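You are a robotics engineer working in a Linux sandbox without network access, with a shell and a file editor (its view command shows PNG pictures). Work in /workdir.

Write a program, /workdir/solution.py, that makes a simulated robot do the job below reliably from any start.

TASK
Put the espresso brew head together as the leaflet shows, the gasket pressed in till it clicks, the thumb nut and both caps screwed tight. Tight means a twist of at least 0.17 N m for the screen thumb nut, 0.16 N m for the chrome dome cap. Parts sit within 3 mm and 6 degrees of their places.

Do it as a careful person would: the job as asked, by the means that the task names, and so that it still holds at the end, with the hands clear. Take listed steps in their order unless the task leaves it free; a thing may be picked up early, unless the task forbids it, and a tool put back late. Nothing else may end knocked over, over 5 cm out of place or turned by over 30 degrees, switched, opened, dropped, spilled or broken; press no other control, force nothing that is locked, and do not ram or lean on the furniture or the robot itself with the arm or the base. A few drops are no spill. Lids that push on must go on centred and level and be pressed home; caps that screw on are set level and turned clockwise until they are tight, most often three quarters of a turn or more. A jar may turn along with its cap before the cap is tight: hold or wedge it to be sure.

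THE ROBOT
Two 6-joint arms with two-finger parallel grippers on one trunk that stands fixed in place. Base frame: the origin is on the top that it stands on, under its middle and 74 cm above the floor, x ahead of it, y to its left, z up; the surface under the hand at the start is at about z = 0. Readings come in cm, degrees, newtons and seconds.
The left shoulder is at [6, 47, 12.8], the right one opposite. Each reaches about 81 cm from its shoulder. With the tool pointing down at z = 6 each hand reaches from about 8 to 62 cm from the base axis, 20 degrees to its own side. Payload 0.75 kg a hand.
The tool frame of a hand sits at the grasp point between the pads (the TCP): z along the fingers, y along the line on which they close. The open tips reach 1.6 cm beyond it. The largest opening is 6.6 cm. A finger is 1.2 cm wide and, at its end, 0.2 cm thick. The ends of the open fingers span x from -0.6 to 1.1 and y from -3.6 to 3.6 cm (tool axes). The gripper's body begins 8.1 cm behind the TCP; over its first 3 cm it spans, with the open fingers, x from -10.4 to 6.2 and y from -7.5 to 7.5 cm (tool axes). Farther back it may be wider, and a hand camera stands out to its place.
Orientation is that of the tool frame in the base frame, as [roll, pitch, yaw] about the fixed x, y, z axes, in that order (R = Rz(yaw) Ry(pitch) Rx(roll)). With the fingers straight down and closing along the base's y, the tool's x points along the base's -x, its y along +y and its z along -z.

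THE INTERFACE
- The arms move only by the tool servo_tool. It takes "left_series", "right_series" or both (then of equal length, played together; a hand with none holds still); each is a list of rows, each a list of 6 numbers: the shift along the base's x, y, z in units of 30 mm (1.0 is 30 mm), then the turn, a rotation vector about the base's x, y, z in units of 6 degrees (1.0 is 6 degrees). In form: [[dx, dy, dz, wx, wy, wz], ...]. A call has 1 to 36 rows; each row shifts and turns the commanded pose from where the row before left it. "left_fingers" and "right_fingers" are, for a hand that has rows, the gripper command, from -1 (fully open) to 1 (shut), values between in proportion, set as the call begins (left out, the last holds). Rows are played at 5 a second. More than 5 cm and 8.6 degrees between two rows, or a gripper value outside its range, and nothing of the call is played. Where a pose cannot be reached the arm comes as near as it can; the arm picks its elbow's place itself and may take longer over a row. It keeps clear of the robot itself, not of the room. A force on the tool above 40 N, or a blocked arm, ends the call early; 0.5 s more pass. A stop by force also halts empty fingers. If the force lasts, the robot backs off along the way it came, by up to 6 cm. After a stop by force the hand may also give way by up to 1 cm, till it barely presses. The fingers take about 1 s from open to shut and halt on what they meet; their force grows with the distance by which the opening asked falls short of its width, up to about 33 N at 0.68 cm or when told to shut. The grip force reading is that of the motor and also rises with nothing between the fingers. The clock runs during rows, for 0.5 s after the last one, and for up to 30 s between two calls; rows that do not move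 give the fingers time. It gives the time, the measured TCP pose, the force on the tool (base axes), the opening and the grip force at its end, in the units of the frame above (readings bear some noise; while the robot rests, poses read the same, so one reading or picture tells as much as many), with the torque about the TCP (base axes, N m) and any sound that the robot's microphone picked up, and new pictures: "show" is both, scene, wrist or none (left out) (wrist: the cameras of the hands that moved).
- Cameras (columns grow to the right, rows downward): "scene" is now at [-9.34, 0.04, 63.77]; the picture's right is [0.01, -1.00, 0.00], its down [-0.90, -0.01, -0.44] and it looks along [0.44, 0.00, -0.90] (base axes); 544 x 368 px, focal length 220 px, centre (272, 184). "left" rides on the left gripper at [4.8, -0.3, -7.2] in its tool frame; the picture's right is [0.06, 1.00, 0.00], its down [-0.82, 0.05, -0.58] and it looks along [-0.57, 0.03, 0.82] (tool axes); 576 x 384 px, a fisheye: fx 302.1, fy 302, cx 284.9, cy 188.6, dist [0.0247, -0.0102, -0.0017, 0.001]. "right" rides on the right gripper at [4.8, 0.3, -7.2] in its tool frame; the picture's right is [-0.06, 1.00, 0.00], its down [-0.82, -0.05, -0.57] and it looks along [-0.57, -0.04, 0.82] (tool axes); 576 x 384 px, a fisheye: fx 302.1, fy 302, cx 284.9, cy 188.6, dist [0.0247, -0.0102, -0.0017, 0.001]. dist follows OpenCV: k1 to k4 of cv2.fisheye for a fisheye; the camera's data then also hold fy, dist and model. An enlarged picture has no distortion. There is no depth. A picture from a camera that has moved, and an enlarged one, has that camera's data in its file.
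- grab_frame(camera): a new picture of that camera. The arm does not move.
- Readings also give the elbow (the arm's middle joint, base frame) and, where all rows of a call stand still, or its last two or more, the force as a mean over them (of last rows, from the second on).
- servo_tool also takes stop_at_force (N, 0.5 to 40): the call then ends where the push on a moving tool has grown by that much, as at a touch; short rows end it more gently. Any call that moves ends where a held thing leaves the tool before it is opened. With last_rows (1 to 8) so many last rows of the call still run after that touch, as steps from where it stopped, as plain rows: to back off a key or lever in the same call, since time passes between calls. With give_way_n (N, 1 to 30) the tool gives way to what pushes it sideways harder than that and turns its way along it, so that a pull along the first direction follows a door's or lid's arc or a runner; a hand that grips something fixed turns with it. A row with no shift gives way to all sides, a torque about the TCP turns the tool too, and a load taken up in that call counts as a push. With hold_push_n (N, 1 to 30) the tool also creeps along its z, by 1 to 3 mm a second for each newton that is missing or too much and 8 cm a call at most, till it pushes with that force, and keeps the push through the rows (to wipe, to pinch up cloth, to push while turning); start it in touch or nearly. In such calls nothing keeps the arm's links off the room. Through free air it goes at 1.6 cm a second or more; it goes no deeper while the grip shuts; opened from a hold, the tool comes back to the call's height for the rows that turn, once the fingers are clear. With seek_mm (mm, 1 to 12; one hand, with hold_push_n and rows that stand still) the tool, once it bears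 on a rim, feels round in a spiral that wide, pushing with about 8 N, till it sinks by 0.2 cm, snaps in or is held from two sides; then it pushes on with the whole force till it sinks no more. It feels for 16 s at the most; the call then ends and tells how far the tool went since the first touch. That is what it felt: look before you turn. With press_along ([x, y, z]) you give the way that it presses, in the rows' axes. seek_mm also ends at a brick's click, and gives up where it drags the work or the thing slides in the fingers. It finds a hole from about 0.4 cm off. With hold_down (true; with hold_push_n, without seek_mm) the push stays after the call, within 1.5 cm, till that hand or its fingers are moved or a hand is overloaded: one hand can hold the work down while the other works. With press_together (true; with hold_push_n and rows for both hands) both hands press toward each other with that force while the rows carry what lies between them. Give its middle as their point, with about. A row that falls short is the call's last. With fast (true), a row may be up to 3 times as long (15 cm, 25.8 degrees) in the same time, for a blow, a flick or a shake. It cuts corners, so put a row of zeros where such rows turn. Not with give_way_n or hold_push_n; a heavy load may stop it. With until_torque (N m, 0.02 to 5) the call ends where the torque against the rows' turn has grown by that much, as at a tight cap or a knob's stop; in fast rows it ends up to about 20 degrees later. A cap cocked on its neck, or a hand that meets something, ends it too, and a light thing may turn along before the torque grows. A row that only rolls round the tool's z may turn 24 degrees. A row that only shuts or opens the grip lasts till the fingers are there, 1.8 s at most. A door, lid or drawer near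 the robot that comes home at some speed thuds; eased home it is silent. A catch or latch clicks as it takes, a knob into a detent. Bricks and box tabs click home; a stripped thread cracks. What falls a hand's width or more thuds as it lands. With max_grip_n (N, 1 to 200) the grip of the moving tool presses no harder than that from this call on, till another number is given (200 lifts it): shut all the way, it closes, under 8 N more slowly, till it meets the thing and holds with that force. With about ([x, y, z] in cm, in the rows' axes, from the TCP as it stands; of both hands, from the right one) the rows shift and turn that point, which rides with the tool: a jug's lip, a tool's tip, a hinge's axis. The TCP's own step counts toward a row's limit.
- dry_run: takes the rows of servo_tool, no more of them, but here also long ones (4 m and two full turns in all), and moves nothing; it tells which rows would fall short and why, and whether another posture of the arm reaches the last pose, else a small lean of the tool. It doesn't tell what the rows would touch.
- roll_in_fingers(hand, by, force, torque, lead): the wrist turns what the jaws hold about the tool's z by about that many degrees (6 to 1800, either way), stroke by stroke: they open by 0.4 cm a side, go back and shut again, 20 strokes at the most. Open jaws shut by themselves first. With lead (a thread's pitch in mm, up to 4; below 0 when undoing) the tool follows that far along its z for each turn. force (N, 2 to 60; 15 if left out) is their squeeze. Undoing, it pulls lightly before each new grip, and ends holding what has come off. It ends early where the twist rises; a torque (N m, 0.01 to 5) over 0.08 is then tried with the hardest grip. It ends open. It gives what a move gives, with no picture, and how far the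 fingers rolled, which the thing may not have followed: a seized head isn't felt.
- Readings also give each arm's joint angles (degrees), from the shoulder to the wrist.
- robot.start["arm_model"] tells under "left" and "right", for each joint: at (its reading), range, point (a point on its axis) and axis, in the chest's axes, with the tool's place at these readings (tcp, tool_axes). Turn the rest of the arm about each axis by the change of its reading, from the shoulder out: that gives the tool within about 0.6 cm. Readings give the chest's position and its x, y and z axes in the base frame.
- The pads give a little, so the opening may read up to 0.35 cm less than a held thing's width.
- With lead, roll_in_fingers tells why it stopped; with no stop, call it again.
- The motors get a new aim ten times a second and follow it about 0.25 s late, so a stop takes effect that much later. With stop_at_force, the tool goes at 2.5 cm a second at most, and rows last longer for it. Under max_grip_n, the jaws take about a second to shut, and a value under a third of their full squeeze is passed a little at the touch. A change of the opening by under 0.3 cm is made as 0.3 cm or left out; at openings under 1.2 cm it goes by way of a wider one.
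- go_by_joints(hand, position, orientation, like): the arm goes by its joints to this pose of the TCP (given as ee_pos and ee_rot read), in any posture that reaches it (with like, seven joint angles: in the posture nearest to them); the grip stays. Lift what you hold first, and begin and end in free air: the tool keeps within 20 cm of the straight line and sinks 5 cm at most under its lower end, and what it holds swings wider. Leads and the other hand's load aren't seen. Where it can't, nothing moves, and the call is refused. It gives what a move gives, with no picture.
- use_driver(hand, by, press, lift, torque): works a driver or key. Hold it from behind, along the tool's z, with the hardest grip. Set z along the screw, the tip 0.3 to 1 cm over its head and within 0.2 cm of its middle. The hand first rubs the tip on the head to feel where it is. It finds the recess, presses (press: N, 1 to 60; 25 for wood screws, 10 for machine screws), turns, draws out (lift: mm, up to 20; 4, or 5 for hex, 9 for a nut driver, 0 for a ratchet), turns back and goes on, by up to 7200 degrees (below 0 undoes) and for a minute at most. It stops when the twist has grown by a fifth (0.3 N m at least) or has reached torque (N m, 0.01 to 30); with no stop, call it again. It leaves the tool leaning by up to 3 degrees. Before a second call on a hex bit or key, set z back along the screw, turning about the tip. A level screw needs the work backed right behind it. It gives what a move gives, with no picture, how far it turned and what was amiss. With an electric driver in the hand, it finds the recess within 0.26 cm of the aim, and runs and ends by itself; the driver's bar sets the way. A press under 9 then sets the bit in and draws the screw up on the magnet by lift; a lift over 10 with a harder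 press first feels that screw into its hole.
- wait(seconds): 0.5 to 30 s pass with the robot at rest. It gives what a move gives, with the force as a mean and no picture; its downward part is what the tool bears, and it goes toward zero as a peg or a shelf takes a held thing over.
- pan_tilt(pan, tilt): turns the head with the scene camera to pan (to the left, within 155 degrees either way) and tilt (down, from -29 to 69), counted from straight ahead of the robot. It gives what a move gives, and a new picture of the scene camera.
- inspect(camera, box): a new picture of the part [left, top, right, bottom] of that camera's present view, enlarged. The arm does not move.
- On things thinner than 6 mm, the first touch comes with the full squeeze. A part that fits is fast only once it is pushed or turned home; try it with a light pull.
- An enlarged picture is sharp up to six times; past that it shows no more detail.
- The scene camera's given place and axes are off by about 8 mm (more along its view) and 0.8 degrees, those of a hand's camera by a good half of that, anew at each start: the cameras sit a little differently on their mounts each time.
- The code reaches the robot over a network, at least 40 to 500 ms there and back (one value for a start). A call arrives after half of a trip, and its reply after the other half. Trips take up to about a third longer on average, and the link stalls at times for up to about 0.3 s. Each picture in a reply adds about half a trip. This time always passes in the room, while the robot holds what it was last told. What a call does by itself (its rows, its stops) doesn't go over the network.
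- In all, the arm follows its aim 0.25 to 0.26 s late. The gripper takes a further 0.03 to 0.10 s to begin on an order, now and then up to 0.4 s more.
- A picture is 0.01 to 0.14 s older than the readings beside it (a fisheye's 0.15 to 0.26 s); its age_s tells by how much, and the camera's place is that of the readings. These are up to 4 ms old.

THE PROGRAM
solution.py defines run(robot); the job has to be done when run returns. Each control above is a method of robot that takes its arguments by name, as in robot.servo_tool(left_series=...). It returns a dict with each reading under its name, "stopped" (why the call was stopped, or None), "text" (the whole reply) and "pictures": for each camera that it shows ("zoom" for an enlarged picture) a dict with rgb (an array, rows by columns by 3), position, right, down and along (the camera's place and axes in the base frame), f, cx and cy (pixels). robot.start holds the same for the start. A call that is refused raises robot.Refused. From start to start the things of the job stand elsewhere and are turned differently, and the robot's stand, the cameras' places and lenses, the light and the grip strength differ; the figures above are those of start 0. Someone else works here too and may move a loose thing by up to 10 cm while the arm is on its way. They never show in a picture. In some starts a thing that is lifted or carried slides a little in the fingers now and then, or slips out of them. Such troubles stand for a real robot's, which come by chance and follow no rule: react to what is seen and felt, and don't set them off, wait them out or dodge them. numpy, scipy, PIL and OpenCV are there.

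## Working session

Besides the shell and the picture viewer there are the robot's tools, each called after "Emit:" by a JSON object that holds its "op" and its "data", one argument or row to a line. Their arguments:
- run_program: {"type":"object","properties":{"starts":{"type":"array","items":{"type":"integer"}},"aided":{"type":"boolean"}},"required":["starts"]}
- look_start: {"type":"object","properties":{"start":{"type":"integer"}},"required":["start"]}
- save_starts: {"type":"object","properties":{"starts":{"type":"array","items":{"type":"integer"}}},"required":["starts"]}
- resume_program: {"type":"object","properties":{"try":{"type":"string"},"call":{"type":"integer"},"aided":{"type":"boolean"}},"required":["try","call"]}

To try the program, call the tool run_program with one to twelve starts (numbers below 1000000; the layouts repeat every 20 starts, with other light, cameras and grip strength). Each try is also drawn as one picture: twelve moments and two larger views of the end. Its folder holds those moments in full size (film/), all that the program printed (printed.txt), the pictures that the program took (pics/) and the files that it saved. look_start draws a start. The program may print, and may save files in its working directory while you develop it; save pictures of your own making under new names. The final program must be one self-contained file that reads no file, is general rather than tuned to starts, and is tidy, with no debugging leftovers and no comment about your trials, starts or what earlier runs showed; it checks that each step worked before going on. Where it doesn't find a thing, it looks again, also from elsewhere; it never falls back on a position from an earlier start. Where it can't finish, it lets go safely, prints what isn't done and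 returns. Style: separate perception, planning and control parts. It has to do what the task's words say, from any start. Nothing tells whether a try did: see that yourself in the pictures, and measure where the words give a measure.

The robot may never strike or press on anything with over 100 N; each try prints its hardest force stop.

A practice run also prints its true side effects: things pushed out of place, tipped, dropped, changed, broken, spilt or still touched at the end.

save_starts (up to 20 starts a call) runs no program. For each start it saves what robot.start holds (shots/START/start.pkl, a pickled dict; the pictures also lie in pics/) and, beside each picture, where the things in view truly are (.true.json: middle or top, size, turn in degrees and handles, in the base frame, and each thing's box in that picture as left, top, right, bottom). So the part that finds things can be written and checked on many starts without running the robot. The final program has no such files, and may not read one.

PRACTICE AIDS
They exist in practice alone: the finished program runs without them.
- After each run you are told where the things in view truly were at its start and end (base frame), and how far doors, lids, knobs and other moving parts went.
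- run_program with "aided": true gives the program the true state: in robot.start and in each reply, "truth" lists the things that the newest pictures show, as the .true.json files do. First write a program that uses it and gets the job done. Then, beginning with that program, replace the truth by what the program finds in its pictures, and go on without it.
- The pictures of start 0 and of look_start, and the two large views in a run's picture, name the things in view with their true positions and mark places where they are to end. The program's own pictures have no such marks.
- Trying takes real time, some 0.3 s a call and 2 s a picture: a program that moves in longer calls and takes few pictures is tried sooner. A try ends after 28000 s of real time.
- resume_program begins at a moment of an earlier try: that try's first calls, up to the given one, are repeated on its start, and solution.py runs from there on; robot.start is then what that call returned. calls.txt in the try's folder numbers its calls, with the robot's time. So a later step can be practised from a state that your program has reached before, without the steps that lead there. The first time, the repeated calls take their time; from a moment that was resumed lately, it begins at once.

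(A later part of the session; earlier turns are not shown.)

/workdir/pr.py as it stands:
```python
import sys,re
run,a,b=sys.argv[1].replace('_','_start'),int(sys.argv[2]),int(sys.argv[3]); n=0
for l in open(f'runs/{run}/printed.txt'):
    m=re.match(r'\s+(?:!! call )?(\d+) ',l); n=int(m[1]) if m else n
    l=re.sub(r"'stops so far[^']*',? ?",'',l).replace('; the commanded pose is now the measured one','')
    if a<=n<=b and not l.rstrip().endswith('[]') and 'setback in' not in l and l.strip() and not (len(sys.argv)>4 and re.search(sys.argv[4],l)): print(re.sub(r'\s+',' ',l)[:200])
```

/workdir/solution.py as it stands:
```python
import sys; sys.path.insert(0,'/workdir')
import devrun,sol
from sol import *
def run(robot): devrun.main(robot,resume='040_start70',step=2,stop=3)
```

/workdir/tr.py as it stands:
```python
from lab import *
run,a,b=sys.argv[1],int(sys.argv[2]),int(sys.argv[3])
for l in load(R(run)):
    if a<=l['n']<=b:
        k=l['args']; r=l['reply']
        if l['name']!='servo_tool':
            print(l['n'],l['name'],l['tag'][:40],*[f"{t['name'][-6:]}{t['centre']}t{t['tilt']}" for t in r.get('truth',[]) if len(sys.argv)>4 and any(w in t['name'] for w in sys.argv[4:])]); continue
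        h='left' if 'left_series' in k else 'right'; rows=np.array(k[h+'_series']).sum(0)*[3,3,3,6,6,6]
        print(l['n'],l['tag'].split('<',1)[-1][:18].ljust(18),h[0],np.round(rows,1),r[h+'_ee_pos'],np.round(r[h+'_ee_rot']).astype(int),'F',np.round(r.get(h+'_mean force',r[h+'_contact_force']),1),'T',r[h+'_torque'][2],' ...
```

```bash
cd /workdir && python3 pr.py 044_70 0 900 | cut -c1-170 | head -50
```

```text
== CK 2 call 261 t 473.6 cpu 1 
STEP 2 gasket round the screen 
 262 take left group gasket [41.62 39.98 0. ] twist 0 lean 0 cost 0.0 
 268 part 0.81 [41.43 40.1 -0.18] T[41.6, 39.8] z[0.0, 1.5] tilt0 
 271 part 0.80 [41.38 40.07 -0.17] T[41.6, 39.8] z[0.0, 1.5] tilt0 
 276 load 0.78 gap 0.49 top [ 0.32 -2.49 0.81] axis [ 0.2 -0. ] foot [41.18 40.14 -0.17] T[41.4, 39.9] z[0.0, 1.5] tilt0 
 !! call 278 play<follow<travel<hover ['heard: thud', 'stopped in row 7 (left hand): the held thing left the tool'] 
Setback: the group gasket has gone astray. 
 293 suspects False [[36.0, 40.0], [60.0, 33.0], [26.0, 15.0]] 
 309 examine [35.66 39.95 1.1 ] 2.18 [35.51 39.87 0.52] tilt 0 yaw 27 T[35.7, 39.6] z[0.0, 1.5] tilt180 yaw-112.0 cpu 13 
 309 TRACKED group gasket [35.51 39.87 0.75] tilt 0 yaw 45 
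 310 take left group gasket [35.51 39.87 0. ] twist 0 lean 0 cost 0.0 
 315 part 0.83 [35.52 39.89 -0.21] T[35.7, 39.6] z[0.0, 1.5] tilt180 yaw-112.0 
 318 part 0.81 [35.47 39.85 -0.15] T[35.7, 39.6] z[0.0, 1.5] tilt180 yaw-112.0 
 322 load 0.79 gap 0.42 top [ 0.32 -2.48 0.84] axis [ 0.2 -0.2] foot [35.25 39.89 -0.16] T[35.5, 39.6] z[0.0, 1.5] tilt180 yaw-116.0 
 325 load 0.85 gap 0.42 top [ 0.31 -2.49 0.86] axis [ 0.5 -0. ] foot [24.24 8.63 11.06] T[24.1, 8.3] z[11.2, 12.7] tilt179 yaw-168.0 
 326 body NONE [0.86 0.33] [117, 499] T[22.6, 2.8] z[0.0, 8.1] tilt0 yaw-103.0 
 329 load 0.80 gap 0.42 top [ 0.31 -2.48 0.86] axis [0.5 0.1] foot [24.32 8.74 11.1 ] T[24.2, 8.4] z[11.2, 12.8] tilt180 yaw148.0 
 330 body [0.86 0.67] [81, 236] [22.78 3.2 -0.02] yaw -103.1 tilt 0.2 T[22.6, 2.8] z[0.0, 8.1] tilt0 yaw-103.0 
 336 lowered left 0.01 miss [-0.01 0.09] push 1.6 
 343 body [0.98 0.65] [122, 599] [22.77 3.24 -0. ] yaw -103.1 tilt 0.2 T[22.6, 2.8] z[0.0, 8.1] tilt0 yaw-103.0 
 352 lowered left 0.40 miss [-0.02 0.11] push 9.8 
 364 body [0.97 0.7 ] [101, 800] [22.77 3.25 0.01] yaw -103.1 tilt 0.4 T[22.6, 2.8] z[0.0, 8.1] tilt0 yaw-103.0 
 375 lowered left 0.42 miss [-0.08 0.06] push 10.9 
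 !! call 383 play<nudge<step_down<press ['stopped in row 3 (left hand): the force on the tool passed its limit at 41 N (the readings are from after the stop)'] 
 388 body [0.85 0.7 ] [130, 1056] [22.78 3.24 0. ] yaw -103.1 tilt 0.2 T[22.6, 2.8] z[0.0, 8.1] tilt0 yaw-103.0 
 402 lowered left 0.42 miss [0.01 0.01] push 5.4 
 414 body [0.86 0.69] [115, 817] [22.81 3.25 -0.02] yaw -103.0 tilt 0.3 T[22.6, 2.8] z[0.0, 8.1] tilt0 yaw-103.0 
 421 lowered left 0.41 miss [ 0.02 -0.02] push 6.9 
Setback: the group gasket did not click. 
 434 body [0.92 0.7 ] [127, 908] [22.8 3.23 0. ] yaw -103.1 tilt 0.2 T[22.6, 2.8] z[0.0, 8.1] tilt0 yaw-103.0 
 435 onbody 0.44 [-0.14 -0.15 -0.39] at 5.83 tilt 0.4 T[23.9, 8.2] z[5.2, 6.7] tilt180 yaw146.0 
 440 body [0.94 0.75] [119, 1071] [22.8 3.26 -0.02] yaw -103.1 tilt 0.3 T[22.6, 2.8] z[0.0, 8.1] tilt0 yaw-103.0 
 441 onbody 0.38 None at 5.83 T[23.9, 8.2] z[5.2, 6.7] tilt180 yaw146.0 
 446 body [0.96 0.71] [128, 647] [22.76 3.2 -0.01] yaw -103.0 tilt 0.3 T[22.6, 2.8] z[0.0, 8.1] tilt0 yaw-103.0 
 447 onbody 0.41 [-0.09 0.12 -0.36] at 5.83 tilt 0.3 T[23.9, 8.2] z[5.2, 6.7] tilt180 yaw146.0 
 454 body [0.99 0.66] [122, 602] [22.78 3.23 0. ] yaw -103.1 tilt 0.2 T[22.6, 2.8] z[0.0, 8.1] tilt0 yaw-103.0 
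 462 lowered left 0.42 miss [-0. 0.04] push 9.2 
 474 body [0.99 0.7 ] [97, 808] [22.77 3.22 0.01] yaw -103.1 tilt 0.3 T[22.6, 2.8] z[0.0, 8.1] tilt0 yaw-103.0 
 481 lowered left 0.41 miss [-0.04 0.05] push 3.9 
 494 body [0.83 0.67] [130, 1059] [22.77 3.19 -0.02] yaw -103.0 tilt 0.5 T[22.6, 2.8] z[0.0, 8.1] tilt0 yaw-103.0 
 501 lowered left 0.45 miss [0.01 0.01] push 6.5 
 513 body [0.87 0.66] [116, 793] [22.78 3.22 0.01] yaw -103.1 tilt 0.4 T[22.6, 2.8] z[0.0, 8.1] tilt0 yaw-103.0 
 521 lowered left 0.40 miss [0.03 0.04] push 5.8 
 !! call 529 play<nudge<step_down<press ['stopped in row 3 (left hand): the force on the tool passed its limit at 42 N (the readings are from after the stop)'] 
Setback: the group gasket did not click. 
 535 body [0.91 0.69] [127, 926] [22.8 3.24 0.01] yaw -103.1 tilt 0.2 T[22.6, 2.8] z[0.0, 8.1] tilt0 yaw-103.0 
 536 onbody 0.44 [-0.08 -0.11 -0.32] at 5.83 tilt 0.4 T[23.9, 8.1] z[5.2, 6.7] tilt180 yaw147.0 
 541 body [0.92 0.74] [119, 1087] [22.83 3.26 -0.03] yaw -103.2 tilt 0.3 T[22.6, 2.8] z[0.0, 8.1] tilt0 yaw-103.0 
 542 onbody 0.42 [ 0.2 -0.11 -0.37] at 5.83 tilt 0.7 T[23.9, 8.1] z[5.2, 6.7] tilt180 yaw147.0 
```

```bash
cd /workdir && cat dev_solution.py && cp dev_solution.py solution.py
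```

```text
import sys; sys.path.insert(0,'/workdir')
import devrun
def run(robot): devrun.main(robot)
```

Emit:
{"op": "run_program", "data": {
  "starts": [80,81,82,83,84,85,86,87,88,89,90,91],
  "aided": true
}}

```text
start 80: the program ran to its end; ended at 1061 s after 592 calls; force stops 0; side effects: none; picture: runs/045_start80/film.png
truly, at the start (base frame, cm): brew head body middle [20.9, 5.8, 4.1], turned -103.0 degrees; brass diffuser middle [26.0, 27.3, 0.8], turned -55.0 degrees; shower screen middle [1.2, 27.9, 0.6], turned -77.0 degrees; brass valve pin middle [32.6, -4.3, 2.0], turned 72.0 degrees; valve spring middle [36.5, -27.5, 1.2], turned 90.0 degrees; blue jet filter middle [23.2, -25.7, 2.0], turned 155.0 degrees; group gasket middle [35.5, 37.5, 0.8], turned -24.0 degrees; screen thumb nut middle [7.7, 6.9, 0.7], turned 90.0 degrees; chrome dome cap middle [30.9, -24.3, 1.7], turned -39.0 degrees; chrome dome cap middle [11.4, -16.0, 1.7], turned 17.0 degrees; leaflet middle [51.6, 5.0, 13.3], turned -101.0 degrees
truly, at the end (base frame, cm): brew head body middle [20.9, 5.8, 4.1], turned -103.0 degrees; brass diffuser middle [22.2, 11.2, 6.0], turned -75.0 degrees; shower screen middle [22.2, 11.2, 6.4], turned -24.0 degrees; brass valve pin middle [20.4, 3.7, 7.0], turned 14.0 degrees; valve spring middle [20.4, 3.7, 7.8], turned 133.0 degrees; blue jet filter middle [19.1, -2.0, 7.0], turned 178.0 degrees; group gasket middle [22.1, 11.2, 6.0], turned -119.0 degrees; screen thumb nut middle [22.1, 11.2, 7.7], turned 109.0 degrees; chrome dome cap middle [20.4, 3.7, 8.3], turned -26.0 degrees; chrome dome cap middle [19.1, -2.0, 8.3], turned 103.0 degrees
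                                                                                                                                                                                                                                                                                                                                                                                                                                                                                                                                                                                                                                                                                                                                                                                                                                                                                                                                                                                                                                                                                                                                                                                                                                                                                                                                                                                                                                                                                                                                                                                                                                                                                                                                                                                                                                                                                                                                                                                                                                                                                                                                                                                                                                                                                                                                                                                                                                                                                                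                                                                         
calls 592 pics 107 cpu 97

start 81: the program ran to its end; ended at 1178 s after 611 calls; force stops 0; side effects: none; picture: runs/045_start81/film.png
truly, at the start (base frame, cm): brew head body middle [28.9, -9.1, 4.1], turned -23.0 degrees; brass diffuser middle [12.6, 12.3, 0.8], turned 28.0 degrees; shower screen middle [43.8, 7.7, 0.6], turned 149.0 degrees; brass valve pin middle [10.8, -33.9, 2.0], turned 17.0 degrees; valve spring middle [42.9, -23.8, 1.2], turned 167.0 degrees; blue jet filter middle [6.4, -11.6, 2.0], turned -175.0 degrees; group gasket middle [28.5, 30.6, 0.8], turned 39.0 degrees; screen thumb nut middle [29.9, 17.2, 0.7], turned -101.0 degrees; chrome dome cap middle [16.7, -25.2, 1.7], turned 174.0 degrees; chrome dome cap middle [27.9, -24.3, 1.7], turned -143.0 degrees; leaflet middle [59.9, -18.3, 13.3], turned -95.0 degrees
truly, at the end (base frame, cm): brew head body middle [28.8, -9.2, 4.1], turned -22.0 degrees; brass diffuser middle [23.7, -7.2, 6.0], turned 11.0 degrees; shower screen middle [23.7, -7.2, 6.4], turned 139.0 degrees; valve spring middle [30.8, -10.1, 7.8], turned 89.0 degrees; group gasket middle [23.7, -7.1, 6.0], turned -69.0 degrees; screen thumb nut middle [23.7, -7.1, 7.7], turned -128.0 degrees; chrome dome cap middle [36.2, -12.3, 8.3], turned 163.0 degrees; chrome dome cap middle [30.8, -10.1, 8.3], turned -17.0 degrees
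                                                                                                                                                                                                                                                                                                                                                                                                                                                                                                                                                                                                                                                                                                                                                                                                                                                                                                                                                                                                                                                                                                                                                                                                                                                                                                                                                                                                                                                                                                                                                                                                                                                                                                                                                                                                                                                                                                                                                                                                                                                                                                                                                                                                                                                                                                                                                                                                                                                                                                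                                                                        
calls 611 pics 108 cpu 101

start 82: the program ran to its end; ended at 1283 s after 664 calls; force stops 0; side effects: none; picture: runs/045_start82/film.png
truly, at the start (base frame, cm): brew head body middle [29.2, -5.3, 4.1], turned -131.0 degrees; brass diffuser middle [9.8, 10.2, 0.8], turned 113.0 degrees; shower screen middle [27.1, 21.5, 0.6], turned -47.0 degrees; brass valve pin middle [20.8, -41.0, 2.0], turned -132.0 degrees; valve spring middle [13.1, -25.6, 1.2], turned -179.0 degrees; blue jet filter middle [13.4, -18.4, 2.0], turned 157.0 degrees; group gasket middle [34.4, 32.2, 0.8], turned 67.0 degrees; screen thumb nut middle [15.4, 21.2, 0.7], turned 10.0 degrees; chrome dome cap middle [30.0, -26.9, 1.7], turned 52.0 degrees; chrome dome cap middle [8.1, -31.3, 1.7], turned 16.0 degrees; leaflet middle [59.0, -5.9, 13.3], turned -97.0 degrees
truly, at the end (base frame, cm): brew head body middle [29.1, -5.0, 4.1], turned -130.0 degrees; shower screen middle [32.7, -0.9, 6.4], turned -56.0 degrees; group gasket middle [32.7, -0.8, 6.0], turned 81.0 degrees; screen thumb nut middle [32.7, -0.8, 7.7], turned 32.0 degrees; chrome dome cap middle [27.7, -6.7, 8.3], turned 83.0 degrees; chrome dome cap middle [23.9, -11.1, 8.3], turned 32.0 degrees
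                                                                                                                                                                                                                                                                                                                                                                                                                                                                                                                                                                                                                                                                                                                                                                                                                                                                                                                                                                                                                                                                                                                                                                                                                                                                                                                                                                                                                                                                                                                                                                                                                                                                                                                                                                                                                                                                                                                                                                                                                                                                                                                                                                                                                                                                                                                                                                                                                                                                                                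                                                                        
calls 664 pics 120 cpu 108

start 83: the program ran to its end; ended at 1248 s after 620 calls; force stops 0; side effects: none; picture: runs/045_start83/film.png
truly, at the start (base frame, cm): brew head body middle [23.5, -1.2, 4.1], turned 24.0 degrees; brass diffuser middle [44.9, 22.2, 0.8], turned -90.0 degrees; shower screen middle [23.0, 29.9, 0.6], turned -40.0 degrees; brass valve pin middle [47.9, -28.8, 2.0], turned -157.0 degrees; valve spring middle [41.2, -19.4, 1.2], turned -130.0 degrees; blue jet filter middle [47.6, -10.7, 2.0], turned -165.0 degrees; group gasket middle [35.8, 28.6, 0.8], turned -96.0 degrees; screen thumb nut middle [37.1, 17.3, 0.7], turned 180.0 degrees; chrome dome cap middle [30.1, -39.8, 1.7], turned -47.0 degrees; chrome dome cap middle [19.7, -21.8, 1.7], turned 76.0 degrees; leaflet middle [63.3, -9.9, 13.3], turned -91.0 degrees
truly, at the end (base frame, cm): brew head body middle [22.9, -0.5, 4.1], turned 19.0 degrees; brass diffuser middle [17.7, -2.3, 6.0], turned -139.0 degrees; shower screen middle [17.7, -2.2, 6.4], turned -77.0 degrees; brass valve pin middle [25.0, 0.2, 7.0], turned 127.0 degrees; valve spring middle [25.0, 0.1, 7.8], turned -158.0 degrees; blue jet filter middle [30.5, 2.1, 7.0], turned -156.0 degrees; group gasket middle [17.7, -2.3, 6.0], turned -135.0 degrees; screen thumb nut middle [17.7, -2.3, 7.7], turned 155.0 degrees; chrome dome cap middle [25.0, 0.2, 8.3], turned 1.0 degrees; chrome dome cap middle [30.5, 2.0, 8.3], turned 81.0 degrees
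                                                                                                                                                                                                                                                                                                                                                                                                                                                                                                                                                                                                                                                                                                                                                                                                                                                                                                                                                                                                                                                                                                                                                                                                                                                                                                                                                                                                                                                                                                                                                                                                                                                                                                                                                                                                                                                                                                                                                                                                                                                                                                                                                                                                                                                                                                                                                                                                                                                                                                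                                                                        
calls 620 pics 110 cpu 107

start 84: the program ran to its end; ended at 1037 s after 599 calls; force stops 0; side effects: none; picture: runs/045_start84/film.png
truly, at the start (base frame, cm): brew head body middle [28.8, -11.0, 4.1], turned -90.0 degrees; brass diffuser middle [38.2, 23.6, 0.8], turned -8.0 degrees; shower screen middle [22.6, 23.8, 0.6], turned -63.0 degrees; brass valve pin middle [48.0, -33.7, 2.0], turned 158.0 degrees; valve spring middle [41.9, -30.5, 1.2], turned 25.0 degrees; group gasket middle [27.3, 11.8, 0.8], turned 114.0 degrees; screen thumb nut middle [10.8, -0.5, 0.7], turned -118.0 degrees; chrome dome cap middle [40.7, -9.0, 1.7], turned 116.0 degrees; chrome dome cap middle [35.8, -40.5, 1.7], turned -115.0 degrees; leaflet middle [58.9, -4.5, 13.3], turned -103.0 degrees
truly, at the end (base frame, cm): brew head body middle [28.6, -11.1, 4.1], turned -89.0 degrees; brass diffuser middle [28.6, -5.6, 6.0], turned -38.0 degrees; shower screen middle [28.6, -5.6, 6.4], turned -76.0 degrees; brass valve pin middle [28.7, -13.2, 7.0], turned -89.0 degrees; valve spring middle [28.7, -13.2, 7.8], turned 86.0 degrees; group gasket middle [28.6, -5.6, 6.0], turned -57.0 degrees; screen thumb nut middle [28.6, -5.6, 7.7], turned 149.0 degrees; chrome dome cap middle [28.7, -19.1, 8.3], turned 129.0 degrees; chrome dome cap middle [28.7, -13.3, 8.3], turned -72.0 degrees
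                                                                                                                                                                                                                                                                                                                                                                                                                                                                                                                                                                                                                                                                                                                                                                                                                                                                                                                                                                                                                                                                                                                                                                                                                                                                                                                                                                                                                                                                                                                                                                                                                                                                                                                                                                                                                                                                                                                                                                                                                                                                                                                                                                                                                                                                                                                                                                                                                                                                                                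                                                                         
calls 599 pics 105 cpu 91

start 85: the program ran to its end; ended at 1432 s after 680 calls; force stops 0; side effects: none; picture: runs/045_start85/film.png
truly, at the start (base frame, cm): brew head body middle [42.4, 0.9, 4.1], turned -91.0 degrees; brass diffuser middle [38.2, 29.3, 0.8], turned 82.0 degrees; shower screen middle [20.1, 35.2, 0.6], turned -149.0 degrees; brass valve pin middle [39.0, -36.6, 2.0], turned 63.0 degrees; valve spring middle [12.5, -35.9, 1.2], turned -20.0 degrees; blue jet filter middle [22.4, -16.1, 2.0], turned -85.0 degrees; group gasket middle [23.8, 21.1, 0.8], turned 71.0 degrees; screen thumb nut middle [59.9, 15.8, 0.7], turned -101.0 degrees; chrome dome cap middle [26.7, -10.2, 1.7], turned 116.0 degrees; chrome dome cap middle [44.1, -17.4, 1.7], turned 5.0 degrees; leaflet middle [66.4, -12.3, 13.3], turned -75.0 degrees
truly, at the end (base frame, cm): brew head body middle [42.0, 0.7, 4.1], turned -91.0 degrees; brass diffuser middle [42.0, 6.2, 6.0], turned 61.0 degrees; shower screen middle [42.0, 6.2, 6.4], turned -156.0 degrees; brass valve pin middle [41.9, -1.5, 7.0], turned 96.0 degrees; blue jet filter middle [41.8, -7.3, 7.0], turned -100.0 degrees; group gasket middle [42.0, 6.2, 6.0], turned 105.0 degrees; screen thumb nut middle [42.0, 6.2, 7.7], turned 70.0 degrees; chrome dome cap middle [41.9, -1.5, 8.3], turned 105.0 degrees; chrome dome cap middle [41.8, -7.3, 8.3], turned -27.0 degrees
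                                                                                                                                                                                                                                                                                                                                                                                                                                                                                                                                                                                                                                                                                                                                                                                                                                                                                                                                                                                                                                                                                                                                                                                                                                                                                                                                                                                                                                                                                                                                                                                                                                                                                                                                                                                                                                                                                                                                                                                                                                                                                                                                                                                                                                                                                                                                                                                                                                                                                                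                                                                        
calls 680 pics 117 cpu 100

start 86: the program ran to its end; ended at 1580 s after 905 calls; force stops 0; side effects: none; picture: runs/045_start86/film.png
truly, at the start (base frame, cm): brew head body middle [31.7, -7.0, 4.1], turned -163.0 degrees; brass diffuser middle [15.1, 15.0, 0.8], turned 171.0 degrees; shower screen middle [42.8, 29.3, 0.6], turned 96.0 degrees; brass valve pin middle [17.8, -40.6, 2.0], turned -107.0 degrees; valve spring middle [13.8, -25.6, 1.2], turned 176.0 degrees; blue jet filter middle [23.2, -41.3, 2.0], turned -85.0 degrees; group gasket middle [29.2, 9.6, 0.8], turned -57.0 degrees; screen thumb nut middle [32.3, 21.7, 0.7], turned 98.0 degrees; chrome dome cap middle [37.8, -32.9, 1.7], turned 132.0 degrees; chrome dome cap middle [10.0, -2.4, 1.7], turned -20.0 degrees; leaflet middle [58.7, -11.2, 13.3], turned -87.0 degrees
truly, at the end (base frame, cm): brew head body middle [31.6, -7.7, 4.1], turned -166.0 degrees; brass diffuser middle [37.0, -6.3, 6.0], turned 98.0 degrees; shower screen middle [36.9, -6.3, 6.4], turned -63.0 degrees; group gasket middle [37.0, -6.3, 6.0], turned -134.0 degrees; screen thumb nut middle [37.0, -6.3, 7.7], turned -144.0 degrees; chrome dome cap middle [29.5, -8.2, 8.3], turned 169.0 degrees; chrome dome cap middle [23.9, -9.6, 8.3], turned -167.0 degrees
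                                                                                                                                                                                                                                                                                                                                                                                                                                                                                                                                                                                                                                                                                                                                                                                                                                                                                                                                                                                                                                                                                                                                                                                                                                                                                                                                                                                                                                                                                                                                                                                                                                                                                                                                                                                                                                                                                                                                                                                                                                                                                                                                                                                                                                                                                                                                                                                                                                                                                                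                                                                        
calls 905 pics 161 cpu 151

start 87: the program ran to its end; ended at 1408 s after 742 calls; force stops 0; side effects: none; picture: runs/045_start87/film.png
truly, at the start (base frame, cm): brew head body middle [33.6, -6.9, 4.1], turned 96.0 degrees; brass diffuser middle [15.1, 22.7, 0.8], turned 6.0 degrees; shower screen middle [36.0, 42.9, 0.6], turned 163.0 degrees; brass valve pin middle [15.1, -20.5, 2.0], turned -22.0 degrees; valve spring middle [32.1, -23.3, 1.2], turned -82.0 degrees; blue jet filter middle [16.9, -9.3, 2.0], turned -18.0 degrees; group gasket middle [33.7, 34.6, 0.8], turned -45.0 degrees; screen thumb nut middle [28.8, 20.5, 0.7], turned 131.0 degrees; chrome dome cap middle [15.9, -32.4, 1.7], turned -94.0 degrees; chrome dome cap middle [17.8, 3.4, 1.7], turned -34.0 degrees; leaflet middle [60.5, 10.3, 13.3], turned -90.0 degrees
truly, at the end (base frame, cm): brew head body middle [33.5, -7.0, 4.1], turned 95.0 degrees; brass diffuser middle [34.0, -12.4, 6.0], turned -21.0 degrees; shower screen middle [34.0, -12.4, 6.4], turned 130.0 degrees; brass valve pin middle [33.3, -4.8, 7.0], turned -37.0 degrees; valve spring middle [33.3, -4.8, 7.8], turned -96.0 degrees; blue jet filter middle [32.8, 1.0, 7.0], turned -32.0 degrees; group gasket middle [34.0, -12.4, 6.0], turned 110.0 degrees; screen thumb nut middle [34.0, -12.4, 7.7], turned 103.0 degrees; chrome dome cap middle [33.3, -4.8, 8.3], turned -173.0 degrees; chrome dome cap middle [32.8, 1.0, 8.3], turned 61.0 degrees
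                                                                                                                                                                                                                                                                                                                                                                                                                                                                                                                                                                                                                                                                                                                                                                                                                                                                                                                                                                                                                                                                                                                                                                                                                                                                                                                                                                                                                                                                                                                                                                                                                                                                                                                                                                                                                                                                                                                                                                                                                                                                                                                                                                                                                                                                                                                                                                                                                                                                                                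                                                                        
calls 742 pics 130 cpu 124

start 88: the program ran to its end; ended at 1357 s after 663 calls; force stops 0; side effects: none; picture: runs/045_start88/film.png
truly, at the start (base frame, cm): brew head body middle [36.7, -13.2, 4.1], turned 86.0 degrees; brass diffuser middle [20.0, 9.8, 0.8], turned 34.0 degrees; shower screen middle [41.8, 25.0, 0.6], turned 131.0 degrees; brass valve pin middle [27.2, -40.8, 2.0], turned -176.0 degrees; valve spring middle [19.1, -12.2, 1.2], turned -105.0 degrees; blue jet filter middle [27.7, -29.2, 2.0], turned 49.0 degrees; group gasket middle [35.0, 11.0, 0.8], turned 164.0 degrees; screen thumb nut middle [10.2, 10.7, 0.7], turned 29.0 degrees; chrome dome cap middle [21.7, -5.4, 1.7], turned -129.0 degrees; chrome dome cap middle [28.8, -46.5, 1.7], turned 1.0 degrees; leaflet middle [57.6, -15.6, 13.3], turned -85.0 degrees
truly, at the end (base frame, cm): brew head body middle [36.7, -13.2, 4.1], turned 86.0 degrees; brass diffuser middle [36.3, -18.7, 6.0], turned 1.0 degrees; shower screen middle [36.4, -18.7, 6.4], turned 68.0 degrees; valve spring middle [36.9, -11.0, 7.8], turned -156.0 degrees; blue jet filter middle [37.3, -5.2, 7.0], turned 64.0 degrees; group gasket middle [36.3, -18.7, 6.0], turned -117.0 degrees; screen thumb nut middle [36.3, -18.7, 7.7], turned -32.0 degrees; chrome dome cap middle [37.3, -5.2, 8.3], turned -105.0 degrees; chrome dome cap middle [36.8, -11.0, 8.3], turned 55.0 degrees
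                                                                                                                                                                                                                                                                                                                                                                                                                                                                                                                                                                                                                                                                                                                                                                                                                                                                                                                                                                                                                                                                                                                                                                                                                                                                                                                                                                                                                                                                                                                                                                                                                                                                                                                                                                                                                                                                                                                                                                                                                                                                                                                                                                                                                                                                                                                                                                                                                                                                                                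                                                                        
calls 663 pics 118 cpu 100

start 89: the program ran to its end; ended at 1451 s after 842 calls; force stops 0; side effects: none; picture: runs/045_start89/film.png
truly, at the start (base frame, cm): brew head body middle [33.2, 1.8, 4.1], turned 2.0 degrees; brass diffuser middle [17.2, 21.2, 0.8], turned -33.0 degrees; shower screen middle [25.2, 25.4, 0.6], turned -83.0 degrees; brass valve pin middle [28.5, -9.4, 2.0], turned 37.0 degrees; valve spring middle [42.0, -10.3, 1.2], turned 39.0 degrees; blue jet filter middle [40.9, -32.7, 2.0], turned 130.0 degrees; group gasket middle [13.6, 1.3, 0.8], turned -156.0 degrees; screen thumb nut middle [39.7, 22.5, 0.7], turned -98.0 degrees; chrome dome cap middle [30.1, -31.4, 1.7], turned -54.0 degrees; chrome dome cap middle [45.9, -20.4, 1.7], turned -36.0 degrees; leaflet middle [61.5, 5.6, 13.3], turned -95.0 degrees
truly, at the end (base frame, cm): brew head body middle [32.9, 3.3, 4.1], turned 2.0 degrees; brass diffuser middle [27.4, 3.0, 6.0], turned -28.0 degrees; shower screen middle [27.4, 3.0, 6.4], turned -99.0 degrees; brass valve pin middle [35.1, 3.4, 7.0], turned 41.0 degrees; blue jet filter middle [40.9, 3.6, 7.0], turned -147.0 degrees; group gasket middle [27.4, 3.0, 6.0], turned -141.0 degrees; screen thumb nut middle [27.4, 3.0, 7.7], turned -179.0 degrees; chrome dome cap middle [35.1, 3.3, 8.3], turned -23.0 degrees; chrome dome cap middle [40.9, 3.6, 8.3], turned -150.0 degrees
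                                                                                                                                                                                                                                                                                                                                                                                                                                                                                                                                                                                                                                                                                                                                                                                                                                                                                                                                                                                                                                                                                                                                                                                                                                                                                                                                                                                                                                                                                                                                                                                                                                                                                                                                                                                                                                                                                                                                                                                                                                                                                                                                                                                                                                                                                                                                                                                                                                                                                                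                                                                        
calls 842 pics 135 cpu 117

start 90: the program ran to its end; ended at 1306 s after 682 calls; force stops 0; side effects: none; picture: runs/045_start90/film.png
truly, at the start (base frame, cm): brew head body middle [22.6, 2.8, 4.1], turned -103.0 degrees; brass diffuser middle [22.6, 26.2, 0.8], turned -162.0 degrees; shower screen middle [15.1, 24.4, 0.6], turned -108.0 degrees; brass valve pin middle [28.7, -34.2, 2.0], turned 132.0 degrees; valve spring middle [27.6, -24.9, 1.2], turned -178.0 degrees; blue jet filter middle [32.8, -15.2, 2.0], turned 18.0 degrees; group gasket middle [41.6, 39.8, 0.8], turned -68.0 degrees; screen thumb nut middle [45.3, -2.4, 0.7], turned 58.0 degrees; chrome dome cap middle [42.7, -36.9, 1.7], turned 42.0 degrees; chrome dome cap middle [5.6, -21.8, 1.7], turned 85.0 degrees; leaflet middle [60.9, 9.5, 13.3], turned -86.0 degrees
truly, at the end (base frame, cm): brew head body middle [22.6, 2.9, 4.1], turned -103.0 degrees; brass diffuser middle [23.8, 8.3, 6.0], turned -161.0 degrees; shower screen middle [23.8, 8.3, 6.4], turned -119.0 degrees; brass valve pin middle [22.1, 0.8, 7.0], turned 174.0 degrees; valve spring middle [22.1, 0.8, 7.8], turned -109.0 degrees; blue jet filter middle [20.8, -4.9, 7.0], turned 36.0 degrees; group gasket middle [23.8, 8.3, 6.0], turned -126.0 degrees; screen thumb nut middle [23.8, 8.3, 7.7], turned 52.0 degrees; chrome dome cap middle [22.1, 0.8, 8.3], turned 97.0 degrees; chrome dome cap middle [20.8, -4.9, 8.3], turned 117.0 degrees
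                                                                                                                                                                                                                                                                                                                                                                                                                                                                                                                                                                                                                                                                                                                                                                                                                                                                                                                                                                                                                                                                                                                                                                                                                                                                                                                                                                                                                                                                                                                                                                                                                                                                                                                                                                                                                                                                                                                                                                                                                                                                                                                                                                                                                                                                                                                                                                                                                                                                                                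                                                                        
calls 682 pics 119 cpu 103

start 91: the program ran to its end; ended at 1288 s after 613 calls; force stops 0; side effects: none; picture: runs/045_start91/film.png
truly, at the start (base frame, cm): brew head body middle [27.8, -0.7, 4.1], turned -2.0 degrees; brass diffuser middle [5.8, 21.6, 0.8], turned 27.0 degrees; shower screen middle [33.6, 32.6, 0.6], turned 30.0 degrees; brass valve pin middle [3.8, -14.7, 2.0], turned 13.0 degrees; valve spring middle [33.5, -44.2, 1.2], turned 122.0 degrees; blue jet filter middle [37.4, -13.9, 2.0], turned 141.0 degrees; group gasket middle [27.3, 12.7, 0.8], turned -135.0 degrees; screen thumb nut middle [11.5, 4.5, 0.7], turned 24.0 degrees; chrome dome cap middle [13.4, -21.5, 1.7], turned 108.0 degrees; chrome dome cap middle [32.9, -29.3, 1.7], turned -153.0 degrees; leaflet middle [57.5, -5.9, 13.3], turned -93.0 degrees
truly, at the end (base frame, cm): brew head body middle [27.6, -0.3, 4.1], turned -5.0 degrees; shower screen middle [22.1, 0.3, 6.4], turned -17.0 degrees; blue jet filter middle [35.6, -1.0, 7.0], turned 155.0 degrees; group gasket middle [22.1, 0.3, 6.0], turned -178.0 degrees; screen thumb nut middle [22.1, 0.3, 7.7], turned 15.0 degrees; chrome dome cap middle [35.6, -1.0, 8.3], turned 93.0 degrees; chrome dome cap middle [29.8, -0.5, 8.3], turned -118.0 degrees
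                                                                                                                                                                                                                                                                                                                                                                                                                                                                                                                                                                                                                                                                                                                                                                                                                                                                                                                                                                                                                                                                                                                                                                                                                                                                                                                                                                                                                                                                                                                                                                                                                                                                                                                                                                                                                                                                                                                                                                                                                                                                                                                                                                                                                                                                                                                                                                                                                                                                                                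                                                                         
calls 613 pics 105 cpu 90
```

```bash
cd /workdir && cat rep.py | head -40; python3 rep.py 045 2>&1 | cut -c1-260 | head -70
```

```text
import sys,glob,re
pat=re.compile(r'^(?!  \d+ (part|load|body|onbody|lowered|stroke|pressed|tighten)| \d+ take|== CK|STEP|calls|\s*$)|SETBACK|RELAY|NONE|None|LOST')
for d in sorted(sum((glob.glob(f'runs/{a.replace("_","_start") if "_" in a else a+"_*"}') for a in sys.argv[1:]),[])):
    L=open(d+'/printed.txt').read().split('\n'); print('##',d[5:],' '.join(re.search(r'tighten (\S+)',l)[1] for l in L if ' tighten ' in l and '!!' not in l), '| lowered',' '.join(re.search(r'left (\S+)',l)[1] for l in L if 'lowered' in l))
    k=0;st=''
    for l in L:
        if l.startswith('STEP'): st=l.split()[1]
        if pat.search(l) and not l.startswith('The brew'):
            k+=1
            if k<=14: print(' ',st,re.sub(r'\s+',' ',l).replace('; the commanded pose is now the measured one','')[:150])
    if k>14: print('  ...',k)
## 045_start80 0.30 0.33 0.31 | lowered 0.01 -0.11 -0.16 0.47 0.38 -0.01 -0.12 -0.05 0.31 0.31
    !! call 4 play<follow<survey<run ['right hand out of reach, approached as far as the arm can: row 3 (row 3: joint 5 at its end (1 is at the shoulder)
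  2  146 body NONE [0.89 0.47] [104, 297] T[20.9, 5.8] z[0.0, 8.1] tilt0 yaw-103.0
  2  !! call 175 play<nudge<step_down<press ['heard: snap']
## 045_start81 0.32 0.44 0.28 | lowered -0.13 0.86 0.02 0.49 0.28 0.04 0.50 -0.07 0.38 0.34
    !! call 1 play<follow<survey<run ['left hand out of reach, approached as far as the arm can: row 2 (row 2: joint 5 at its end (1 is at the shoulder);
  1  !! call 124 play<seek<insert<do ['the left tool went since the first touch: [0.02, -0.06, -1.34]', 'stopped in row 2 (left hand): it sank and bears a
  1  124 SEEK [24.16 -7.12 5.54]
  2  !! call 178 play<nudge<step_down<press ['heard: snap']
  7  514 body NONE [0.74 0.59] [128, 1092] T[28.8, -9.2] z[0.0, 8.1] tilt0 yaw-22.0
  8  603 body NONE [0.95 0.46] [95, 664] T[28.8, -9.2] z[0.0, 8.1] tilt0 yaw-22.0
## 045_start82 0.29 0.32 0.29 | lowered -0.10 -0.04 -0.12 0.48 0.32 -0.12 0.03 -0.22 0.35 0.33
  2  !! call 185 play<nudge<step_down<press ['heard: snap']
  3  !! call 203 play<follow<travel<hover ['heard: thud', 'stopped in row 7 (left hand): the held thing left the tool']
  3 Setback: the thumb nut has gone astray.
  3  218 suspects False [[15.0, 22.0], [33.0, 8.0], [-9.0, -4.0]]
  3  234 examine [15.27 21.78 1.1 ] 2.39 [15.16 21.9 0.61] tilt 1 yaw 108 T[15.2, 21.5] z[0.0, 1.4] tilt0 cpu 47
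  3  234 TRACKED thumb nut [15.16 21.9 0.7 ] tilt 0 yaw 45
  8  setback in see_part : the dome cap is not where it was seen
  8  setback in take : the dome cap is not where it was seen
  8 Setback: the dome cap is not where it was seen.
  8  566 SEARCH dome cap [ 7.91 -31.18 5.18]
  8  656 body NONE [1. 0.37] [110, 412] T[29.1, -5.0] z[0.0, 8.1] tilt0 yaw-130.0
## 045_start83 0.31 0.43 0.31 | lowered -0.21 1.00 -0.16 0.59 0.43 -0.10 0.04 -0.02 0.38 0.27
  1  !! call 127 play<seek<insert<do ['the left tool went since the first touch: [0.05, -0.12, -0.18]', 'stopped in row 2 (left hand): it sank and bears a
  1  127 SEEK [19.19 -3.32 5.54]
  2  setback in see_part : the group gasket is not where it was seen
  2  setback in take : the group gasket is not where it was seen
  2 Setback: the group gasket is not where it was seen.
  2  141 SEARCH group gasket [38.01 30.94 3.43]
  2  !! call 192 play<nudge<step_down<press ['heard: snap']
  8  610 body NONE [1. 0.49] [87, 651] T[22.9, -0.5] z[0.0, 8.1] tilt0 yaw19.0
## 045_start84 0.29 0.30 0.32 | lowered -0.16 0.97 0.03 0.56 0.36 -0.05 -0.19 -0.28 0.27 0.34
    !! call 1 play<follow<survey<run ['left hand out of reach, approached as far as the arm can: row 3 (row 3: joint 5 at its end (1 is at the shoulder);
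  1  !! call 126 play<seek<insert<do ['the left tool went since the first touch: [-0.02, -0.02, -1.25]', 'stopped in row 2 (left hand): it sank and bears 
  1  126 SEEK [29.22 -5.24 5.68]
  2  !! call 184 play<nudge<step_down<press ['heard: snap']
## 045_start85 0.29 0.50 0.30 | lowered -0.19 0.93 -0.08 0.49 0.48 0.59 -0.14 -0.17 -0.05 0.27 0.20
  1  !! call 117 play<seek<insert<do ['the left tool went since the first touch: [0.0, 0.01, -1.19]', 'stopped in row 2 (left hand): it sank and bears aga
  1  117 SEEK [42.35 6.51 5.59]
  2  !! call 169 play<nudge<step_down<press ['heard: snap']
  3  173 take left thumb nut [59.57 15.81 0. ] RELAY twist 150 lean -14 cost 10.6
  3  205 PUT DOWN left [51.07 24.97 5.98]
  8  672 body NONE [1. 0.49] [112, 549] T[42.0, 0.7] z[0.0, 8.1] tilt0 yaw-91.0
## 045_start86 0.28 0.30 0.30 | lowered 0.48 -0.16 0.52 0.48 1.13 0.04 0.55 0.44 0.67 0.77 0.89 0.38 -0.09 -0.06 -0.08 0.26 0.46
    !! call 1 play<follow<survey<run ['left hand out of reach, approached as far as the arm can: row 3 (row 3: joint 5 at its end (1 is at the shoulder);
  0  59 take left brass diffuser [14.9 15.47 0. ] RELAY twist 0 lean 0 cost 5.0
  0  86 PUT DOWN left [16.88 5.21 6.1 ]
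  1  131 take left shower screen [42.46 29.32 0. ] RELAY twist 0 lean 0 cost 5.0
  1  160 PUT DOWN left [16.81 5.13 6. ]
  1  setback in see_part : the shower screen is not where it was seen
  1  setback in take : the shower screen is not where it was seen
  1 Setback: the shower screen is not where it was seen.
  1  171 SEARCH shower screen [17.36 4.77 3.13]
  1  179 take left shower screen [22.44 12.48 0. ] RELAY twist 0 lean 0 cost 5.0
  1  206 PUT DOWN left [23.04 2.99 5.81]
  1  !! call 235 play<seek<insert<do ['the right tool went since the first touch: [-0.08, -0.12, -1.24]', 'stopped in row 2 (right hand): it sank and bear
  1  235 SEEK [36.58 -5.46 5.79]
  2  setback in see_part : the group gasket is not where it was seen
  ... 37
## 045_start87 0.30 0.35 0.40 | lowered 0.41 -0.19 1.10 0.41 0.02 0.49 0.46 0.36 -0.08 0.01 0.03 0.49 0.31
  0  59 take left brass diffuser [14.92 22.54 0. ] RELAY twist 0 lean 0 cost 5.0
  0  86 PUT DOWN left [21.06 -3.2 6.11]
  1  133 take left shower screen [36.12 42.55 0. ] RELAY twist 0 lean 0 cost 5.1
  1  !! call 148 play<follow<travel<put_down ['stopped in row 27 (left hand): the held thing left the tool']
  1  setback in put_down : the shower screen has gone astray
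  1 Setback: the shower screen has gone astray.
  1  163 suspects False [[15.0, 9.0], [6.0, 37.0], [3.0, 4.0]]
  1  179 examine [15.2 9.03 1.1 ] 2.03 [15.05 9.06 0.57] tilt 1 yaw -139 T[15.0, 8.9] z[0.0, 1.2] tilt0 cpu 43
  1  179 TRACKED shower screen [15.05 9.06 0.61] tilt 0 yaw 45
```

```bash
cd /workdir && python3 rep.py 045_87 045_88 045_89 045_90 045_91 2>&1 | cut -c1-200 | grep -v "snap\|out of reach\|setback in" | head -50; python3 pr.py 045_86 236 470 'part|load' | cut -c1-150 | head -50
```

```text
## 045_start87 0.30 0.35 0.40 | lowered 0.41 -0.19 1.10 0.41 0.02 0.49 0.46 0.36 -0.08 0.01 0.03 0.49 0.31
  0  59 take left brass diffuser [14.92 22.54 0. ] RELAY twist 0 lean 0 cost 5.0
  0  86 PUT DOWN left [21.06 -3.2 6.11]
  1  133 take left shower screen [36.12 42.55 0. ] RELAY twist 0 lean 0 cost 5.1
  1  !! call 148 play<follow<travel<put_down ['stopped in row 27 (left hand): the held thing left the tool']
  1 Setback: the shower screen has gone astray.
  1  163 suspects False [[15.0, 9.0], [6.0, 37.0], [3.0, 4.0]]
  1  179 examine [15.2 9.03 1.1 ] 2.03 [15.05 9.06 0.57] tilt 1 yaw -139 T[15.0, 8.9] z[0.0, 1.2] tilt0 cpu 43
  1  179 TRACKED shower screen [15.05 9.06 0.61] tilt 0 yaw 45
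  1  !! call 205 play<seek<insert<do ['the right tool went since the first touch: [-0.05, -0.02, -1.23]', 'stopped in row 2 (right hand): it sank and bear
  1  205 SEEK [ 34.11 -12.5 5.75]
  2  213 take left group gasket [33.63 34.44 0. ] RELAY twist 0 lean 0 cost 5.0
  2  245 PUT DOWN left [19.42 -4.82 6.28]
  ... 16
## 045_start88 0.32 0.29 0.29 | lowered -0.16 0.52 1.01 0.50 -0.25 0.53 0.36 -0.03 -0.05 -0.02 0.35 0.32
  1  98 take left shower screen [40.97 25.53 0. ] RELAY twist 0 lean 0 cost 5.0
  1  124 PUT DOWN left [16.87 3.26 5.95]
  1  !! call 152 play<seek<insert<do ['the right tool went since the first touch: [-0.09, -0.07, -0.06]']
  1  152 SEEK [ 36.12 -18.4 5.7 ]
  2  160 take left group gasket [34.27 12.14 0. ] RELAY twist -135 lean 0 cost 6.5
  2  186 PUT DOWN left [19.35 3.66 6.45]
  2 Setback: the group gasket is not where it was seen.
  2  194 SEARCH group gasket [15.1 4.32 7.82]
## 045_start89 0.29 0.32 0.33 | lowered -0.08 -0.15 -0.17 0.51 0.69 0.65 1.77 0.56 -0.14 0.45 0.48 0.04 0.53 0.35 0.55 0.28
  4 Setback: the arm does not get there.
  4  397 PUT DOWN right [ 32.67 -13.25 8.53]
  6  472 take right jet filter [ 40.58 -32.81 0. ] RELAY twist 0 lean 0 cost 7.0
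  6  503 PUT DOWN right [15.18 -1.13 8.09]
  7  546 take right dome cap [ 29.98 -31.34 0. ] RELAY twist 45 lean 0 cost 5.6
  7  572 PUT DOWN right [12.97 -3.05 6.99]
  8  677 take right dome cap [ 46.42 -20.48 0. ] RELAY twist -135 lean 0 cost 10.1
  8  704 PUT DOWN right [14.79 -1.29 6.66]
  8  834 body NONE [0.84 0.45] [86, 524] T[32.9, 3.3] z[0.0, 8.1] tilt0 yaw2.0
## 045_start90 0.34 0.32 0.31 | lowered -0.21 1.00 0.60 0.93 -0.01 0.51 0.40 -0.19 -0.17 1.76 1.68 2.77 1.39 0.34 0.28
  1  !! call 118 play<seek<insert<do ['the left tool went since the first touch: [0.07, -0.49, -0.46]']
  1  118 SEEK [24.28 7.65 6.46]
  1 Setback: it would not go in.
  1  134 PUT DOWN left [ 9.2 14.69 6.78]
  1  !! call 161 play<seek<insert<do ['the left tool went since the first touch: [-0.02, 0.05, -1.15]', 'stopped in row 2 (left hand): it sank and bears a
  1  161 SEEK [24.06 8.45 5.7 ]
## 045_start91 0.34 0.29 0.30 | lowered -0.06 1.05 -0.09 0.51 0.31 0.00 -0.20 0.03 0.34 0.33
  1  !! call 121 play<seek<insert<do ['the left tool went since the first touch: [-0.02, 0.15, -1.28]', 'stopped in row 2 (left hand): it sank and bears a
  1  121 SEEK [22.66 -0.43 5.73]
 239 body [0.99 0.68] [87, 785] [31.35 -6.96 -0.04] yaw -163.3 tilt 0.3 T[31.7, -7.1] z[0.0, 8.1] tilt0 yaw-163.0 
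 240 onbody 0.81 [0.03 0.01 0.04] at 5.80 tilt 0.6 T[36.9, -5.5] z[5.8, 7.0] tilt0 
== CK 2 call 240 t 382.3 cpu 47 
STEP 2 gasket round the screen 
 241 take right group gasket [28.76 9.86 0. ] twist 45 lean 6 cost 2.9 
Setback: the group gasket is not where it was seen. 
 249 SEARCH group gasket [26.52 8.48 3.8 ] 
 259 take right group gasket [28.74 9.81 0. ] twist 45 lean 6 cost 2.9 
Setback: the group gasket has gone astray. 
 284 suspects False [[29.0, 10.0], [32.0, 1.0], [49.0, -4.0]] 
 300 examine [28.77 9.87 1.1 ] 2.26 [28.66 9.93 0.62] tilt 0 yaw 55 T[29.2, 9.6] z[0.0, 1.5] tilt0 cpu 67 
 300 TRACKED group gasket [28.66 9.93 0.75] tilt 0 yaw 45 
 304 take right group gasket [28.66 9.93 0. ] twist 60 lean 6 cost 3.1 
 325 body [1. 0.73] [46, 418] [31.33 -6.96 0.01] yaw -163.4 tilt 0.2 T[31.7, -7.1] z[0.0, 8.1] tilt0 yaw-163.0 
 336 lowered left 0.04 miss [0.04 0.02] push 1.6 
 343 body [0.99 0.67] [88, 779] [31.36 -6.94 -0.06] yaw -163.6 tilt 0.4 T[31.7, -7.1] z[0.0, 8.1] tilt0 yaw-163.0 
 350 lowered left 0.55 miss [-0.06 -0.05] push 8.3 
 !! call 352 play<nudge<step_down<press ['heard: snap'] 
 353 pressed [([1.28, 1.51, 13.09], 'snap')] 
 354 body [0.99 0.7 ] [75, 711] [31.34 -6.96 -0.02] yaw -163.4 tilt 0.2 T[31.7, -7.1] z[0.0, 8.1] tilt0 yaw-163.0 
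 355 onbody 0.64 [ 0.03 0.02 -0.06] at 5.20 tilt 0.4 T[36.9, -5.5] z[5.2, 6.7] tilt0 
== CK 3 call 355 t 579.9 cpu 74 
STEP 3 thumb nut on the stud 
 358 take left thumb nut [31.77 21.83 0. ] RELAY twist -30 lean 0 cost 5.3 
 381 lowered left 0.44 miss [0. 0.03] push 5.1 
 384 PUT DOWN left [24.88 5.32 5.81] 
 387 take right thumb nut [24.99 4.96 -0. ] twist 0 lean 0 cost 0.0 
 403 body [0.98 0.74] [53, 714] [31.35 -6.95 0.03] yaw -163.4 tilt 0.2 T[31.7, -7.1] z[0.0, 8.1] tilt0 yaw-163.0 
 416 lowered left 0.67 miss [-0.06 0.01] push 3.2 
 421 body [0.98 0.74] [54, 751] [31.33 -6.98 0.02] yaw -163.3 tilt 0.2 T[31.7, -7.1] z[0.0, 8.1] tilt0 yaw-163.0 
 433 lowered left 0.77 miss [-0. 0.03] push -0.2 
 438 body [1. 0.73] [53, 745] [31.33 -7. -0.02] yaw -163.4 tilt 0.2 T[31.7, -7.1] z[0.0, 8.1] tilt0 yaw-163.0 
 451 lowered left 0.89 miss [-0.1 -0.11] push 4.8 
 456 body [1. 0.73] [52, 702] [31.34 -6.98 0.01] yaw -163.4 tilt 0.2 T[31.7, -7.1] z[0.0, 8.1] tilt0 yaw-163.0 
 465 lowered left 0.38 miss [-0.03 0. ] push 4.5 
 467 stroke 153/154 right False twist 0.01 F [-4.3, -4.7, 4.8] gap 2.18 
```

```bash
cd /workdir && for x in "045_86 160 180" "045_86 241 266" "045_83 134 152" "045_88 186 206" "045_82 558 580"; do echo "-- $x"; python3 pr.py $x | cut -c1-150; done; python3 tr.py 045_86 242 250 gasket | cut -c1-170
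```

```text
-- 045_86 160 180
 160 PUT DOWN left [16.81 5.13 6. ] 
 163 take right shower screen [16.96 4.98 -0. ] twist 0 lean 0 cost 0.0 
 168 part 0.66 [17.27 4.56 -0.28] T[17.5, 4.5] z[0.0, 1.2] tilt0 
Setback: the shower screen is not where it was seen. 
 171 SEARCH shower screen [17.36 4.77 3.13] 
 179 take left shower screen [22.44 12.48 0. ] RELAY twist 0 lean 0 cost 5.0 
-- 045_86 241 266
 241 take right group gasket [28.76 9.86 0. ] twist 45 lean 6 cost 2.9 
 246 part 0.41 [28.94 9.53 0.01] T[29.2, 9.6] z[0.0, 1.5] tilt0 
Setback: the group gasket is not where it was seen. 
 249 SEARCH group gasket [26.52 8.48 3.8 ] 
 259 take right group gasket [28.74 9.81 0. ] twist 45 lean 6 cost 2.9 
 264 part 0.41 [28.92 9.49 0.05] T[29.2, 9.6] z[0.0, 1.5] tilt0 
Setback: the group gasket has gone astray. 
-- 045_83 134 152
 138 part 0.83 [36.63 28.9 -0.25] T[35.8, 28.6] z[0.0, 1.5] tilt0 
Setback: the group gasket is not where it was seen. 
 141 SEARCH group gasket [38.01 30.94 3.43] 
 147 take left group gasket [28.85 27.71 0. ] twist 0 lean 0 cost 0.0 
 152 part 0.87 [28.82 27.57 -0.16] T[28.0, 27.3] z[0.0, 1.5] tilt0 
-- 045_88 186 206
 186 PUT DOWN left [19.35 3.66 6.45] 
 189 take right group gasket [16.95 2.96 -0. ] twist -15 lean 0 cost 0.6 
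Setback: the group gasket is not where it was seen. 
 194 SEARCH group gasket [15.1 4.32 7.82] 
 204 take right group gasket [24.43 4.49 0. ] twist 0 lean 0 cost 0.0 
-- 045_82 558 580
 558 take right dome cap [ 7.92 -31.28 0. ] twist 0 lean 0 cost 1.0 
 563 part 0.72 [ 7.85 -31.25 -0.19] T[8.1, -31.3] z[0.0, 3.3] tilt0 
Setback: the dome cap is not where it was seen. 
 566 SEARCH dome cap [ 7.91 -31.18 5.18] 
 572 take right dome cap [ 14.46 -30.65 0. ] twist -15 lean 0 cost 0.2 
 577 part 0.73 [ 14.59 -30.69 -0.15] T[14.9, -30.7] z[0.0, 3.3] tilt0 
 580 part 0.76 [ 14.55 -30.76 -0.15] T[14.9, -30.7] z[0.0, 3.3] tilt0 
242 dry_run 2 would_clear<way_to<travel<take<fetch<d gasket[29.2, 9.6, 0.8]t0
243 follow<travel<take r [-10.6  14.3  -4.9   3.5  -6.5  59.4] [26.77, 9.49, 8.22] [-175    8  -67] F [-0.5 -1.2  0.8] T -0.01 g 6.26 0.1  
244 set_gap<take<fetch r [0. 0. 0. 0. 0. 0.] [26.76, 9.48, 8.18] [-175    8  -67] F [0.2 0.4 0.8] T 0.01 g 2.36 0.1  
245 inspect 2 look<look_at_table<take<fetch<do<run gasket[29.2, 9.6, 0.8]t0
246 inspect 2 look<see_part<take<fetch<do<run gasket[29.2, 9.6, 0.8]t0
247 nudge<approach<tak r [-0.1 -0.4 -4.  -4.4  0.4  0.2] [26.64, 8.87, 4.05] [-178    4  -68] F [-3.3 -7.3 -0.6] T 0.03 g 2.36 0.0  
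248 nudge<settle<appro r [ 0.   0.1 -0.6  0.1 -0.1  0.1] [26.63, 8.88, 3.51] [-178    4  -68] F [-2.8 -7.3  0.1] T 0.0 g 2.36 0.1  
249 inspect 2 look<see_part<take<fetch<do<run gasket[29.2, 9.6, 0.8]t0
250 dry_run 2 would_clear<way_to<travel<park<way_to< gasket[29.2, 9.6, 0.8]t0
```

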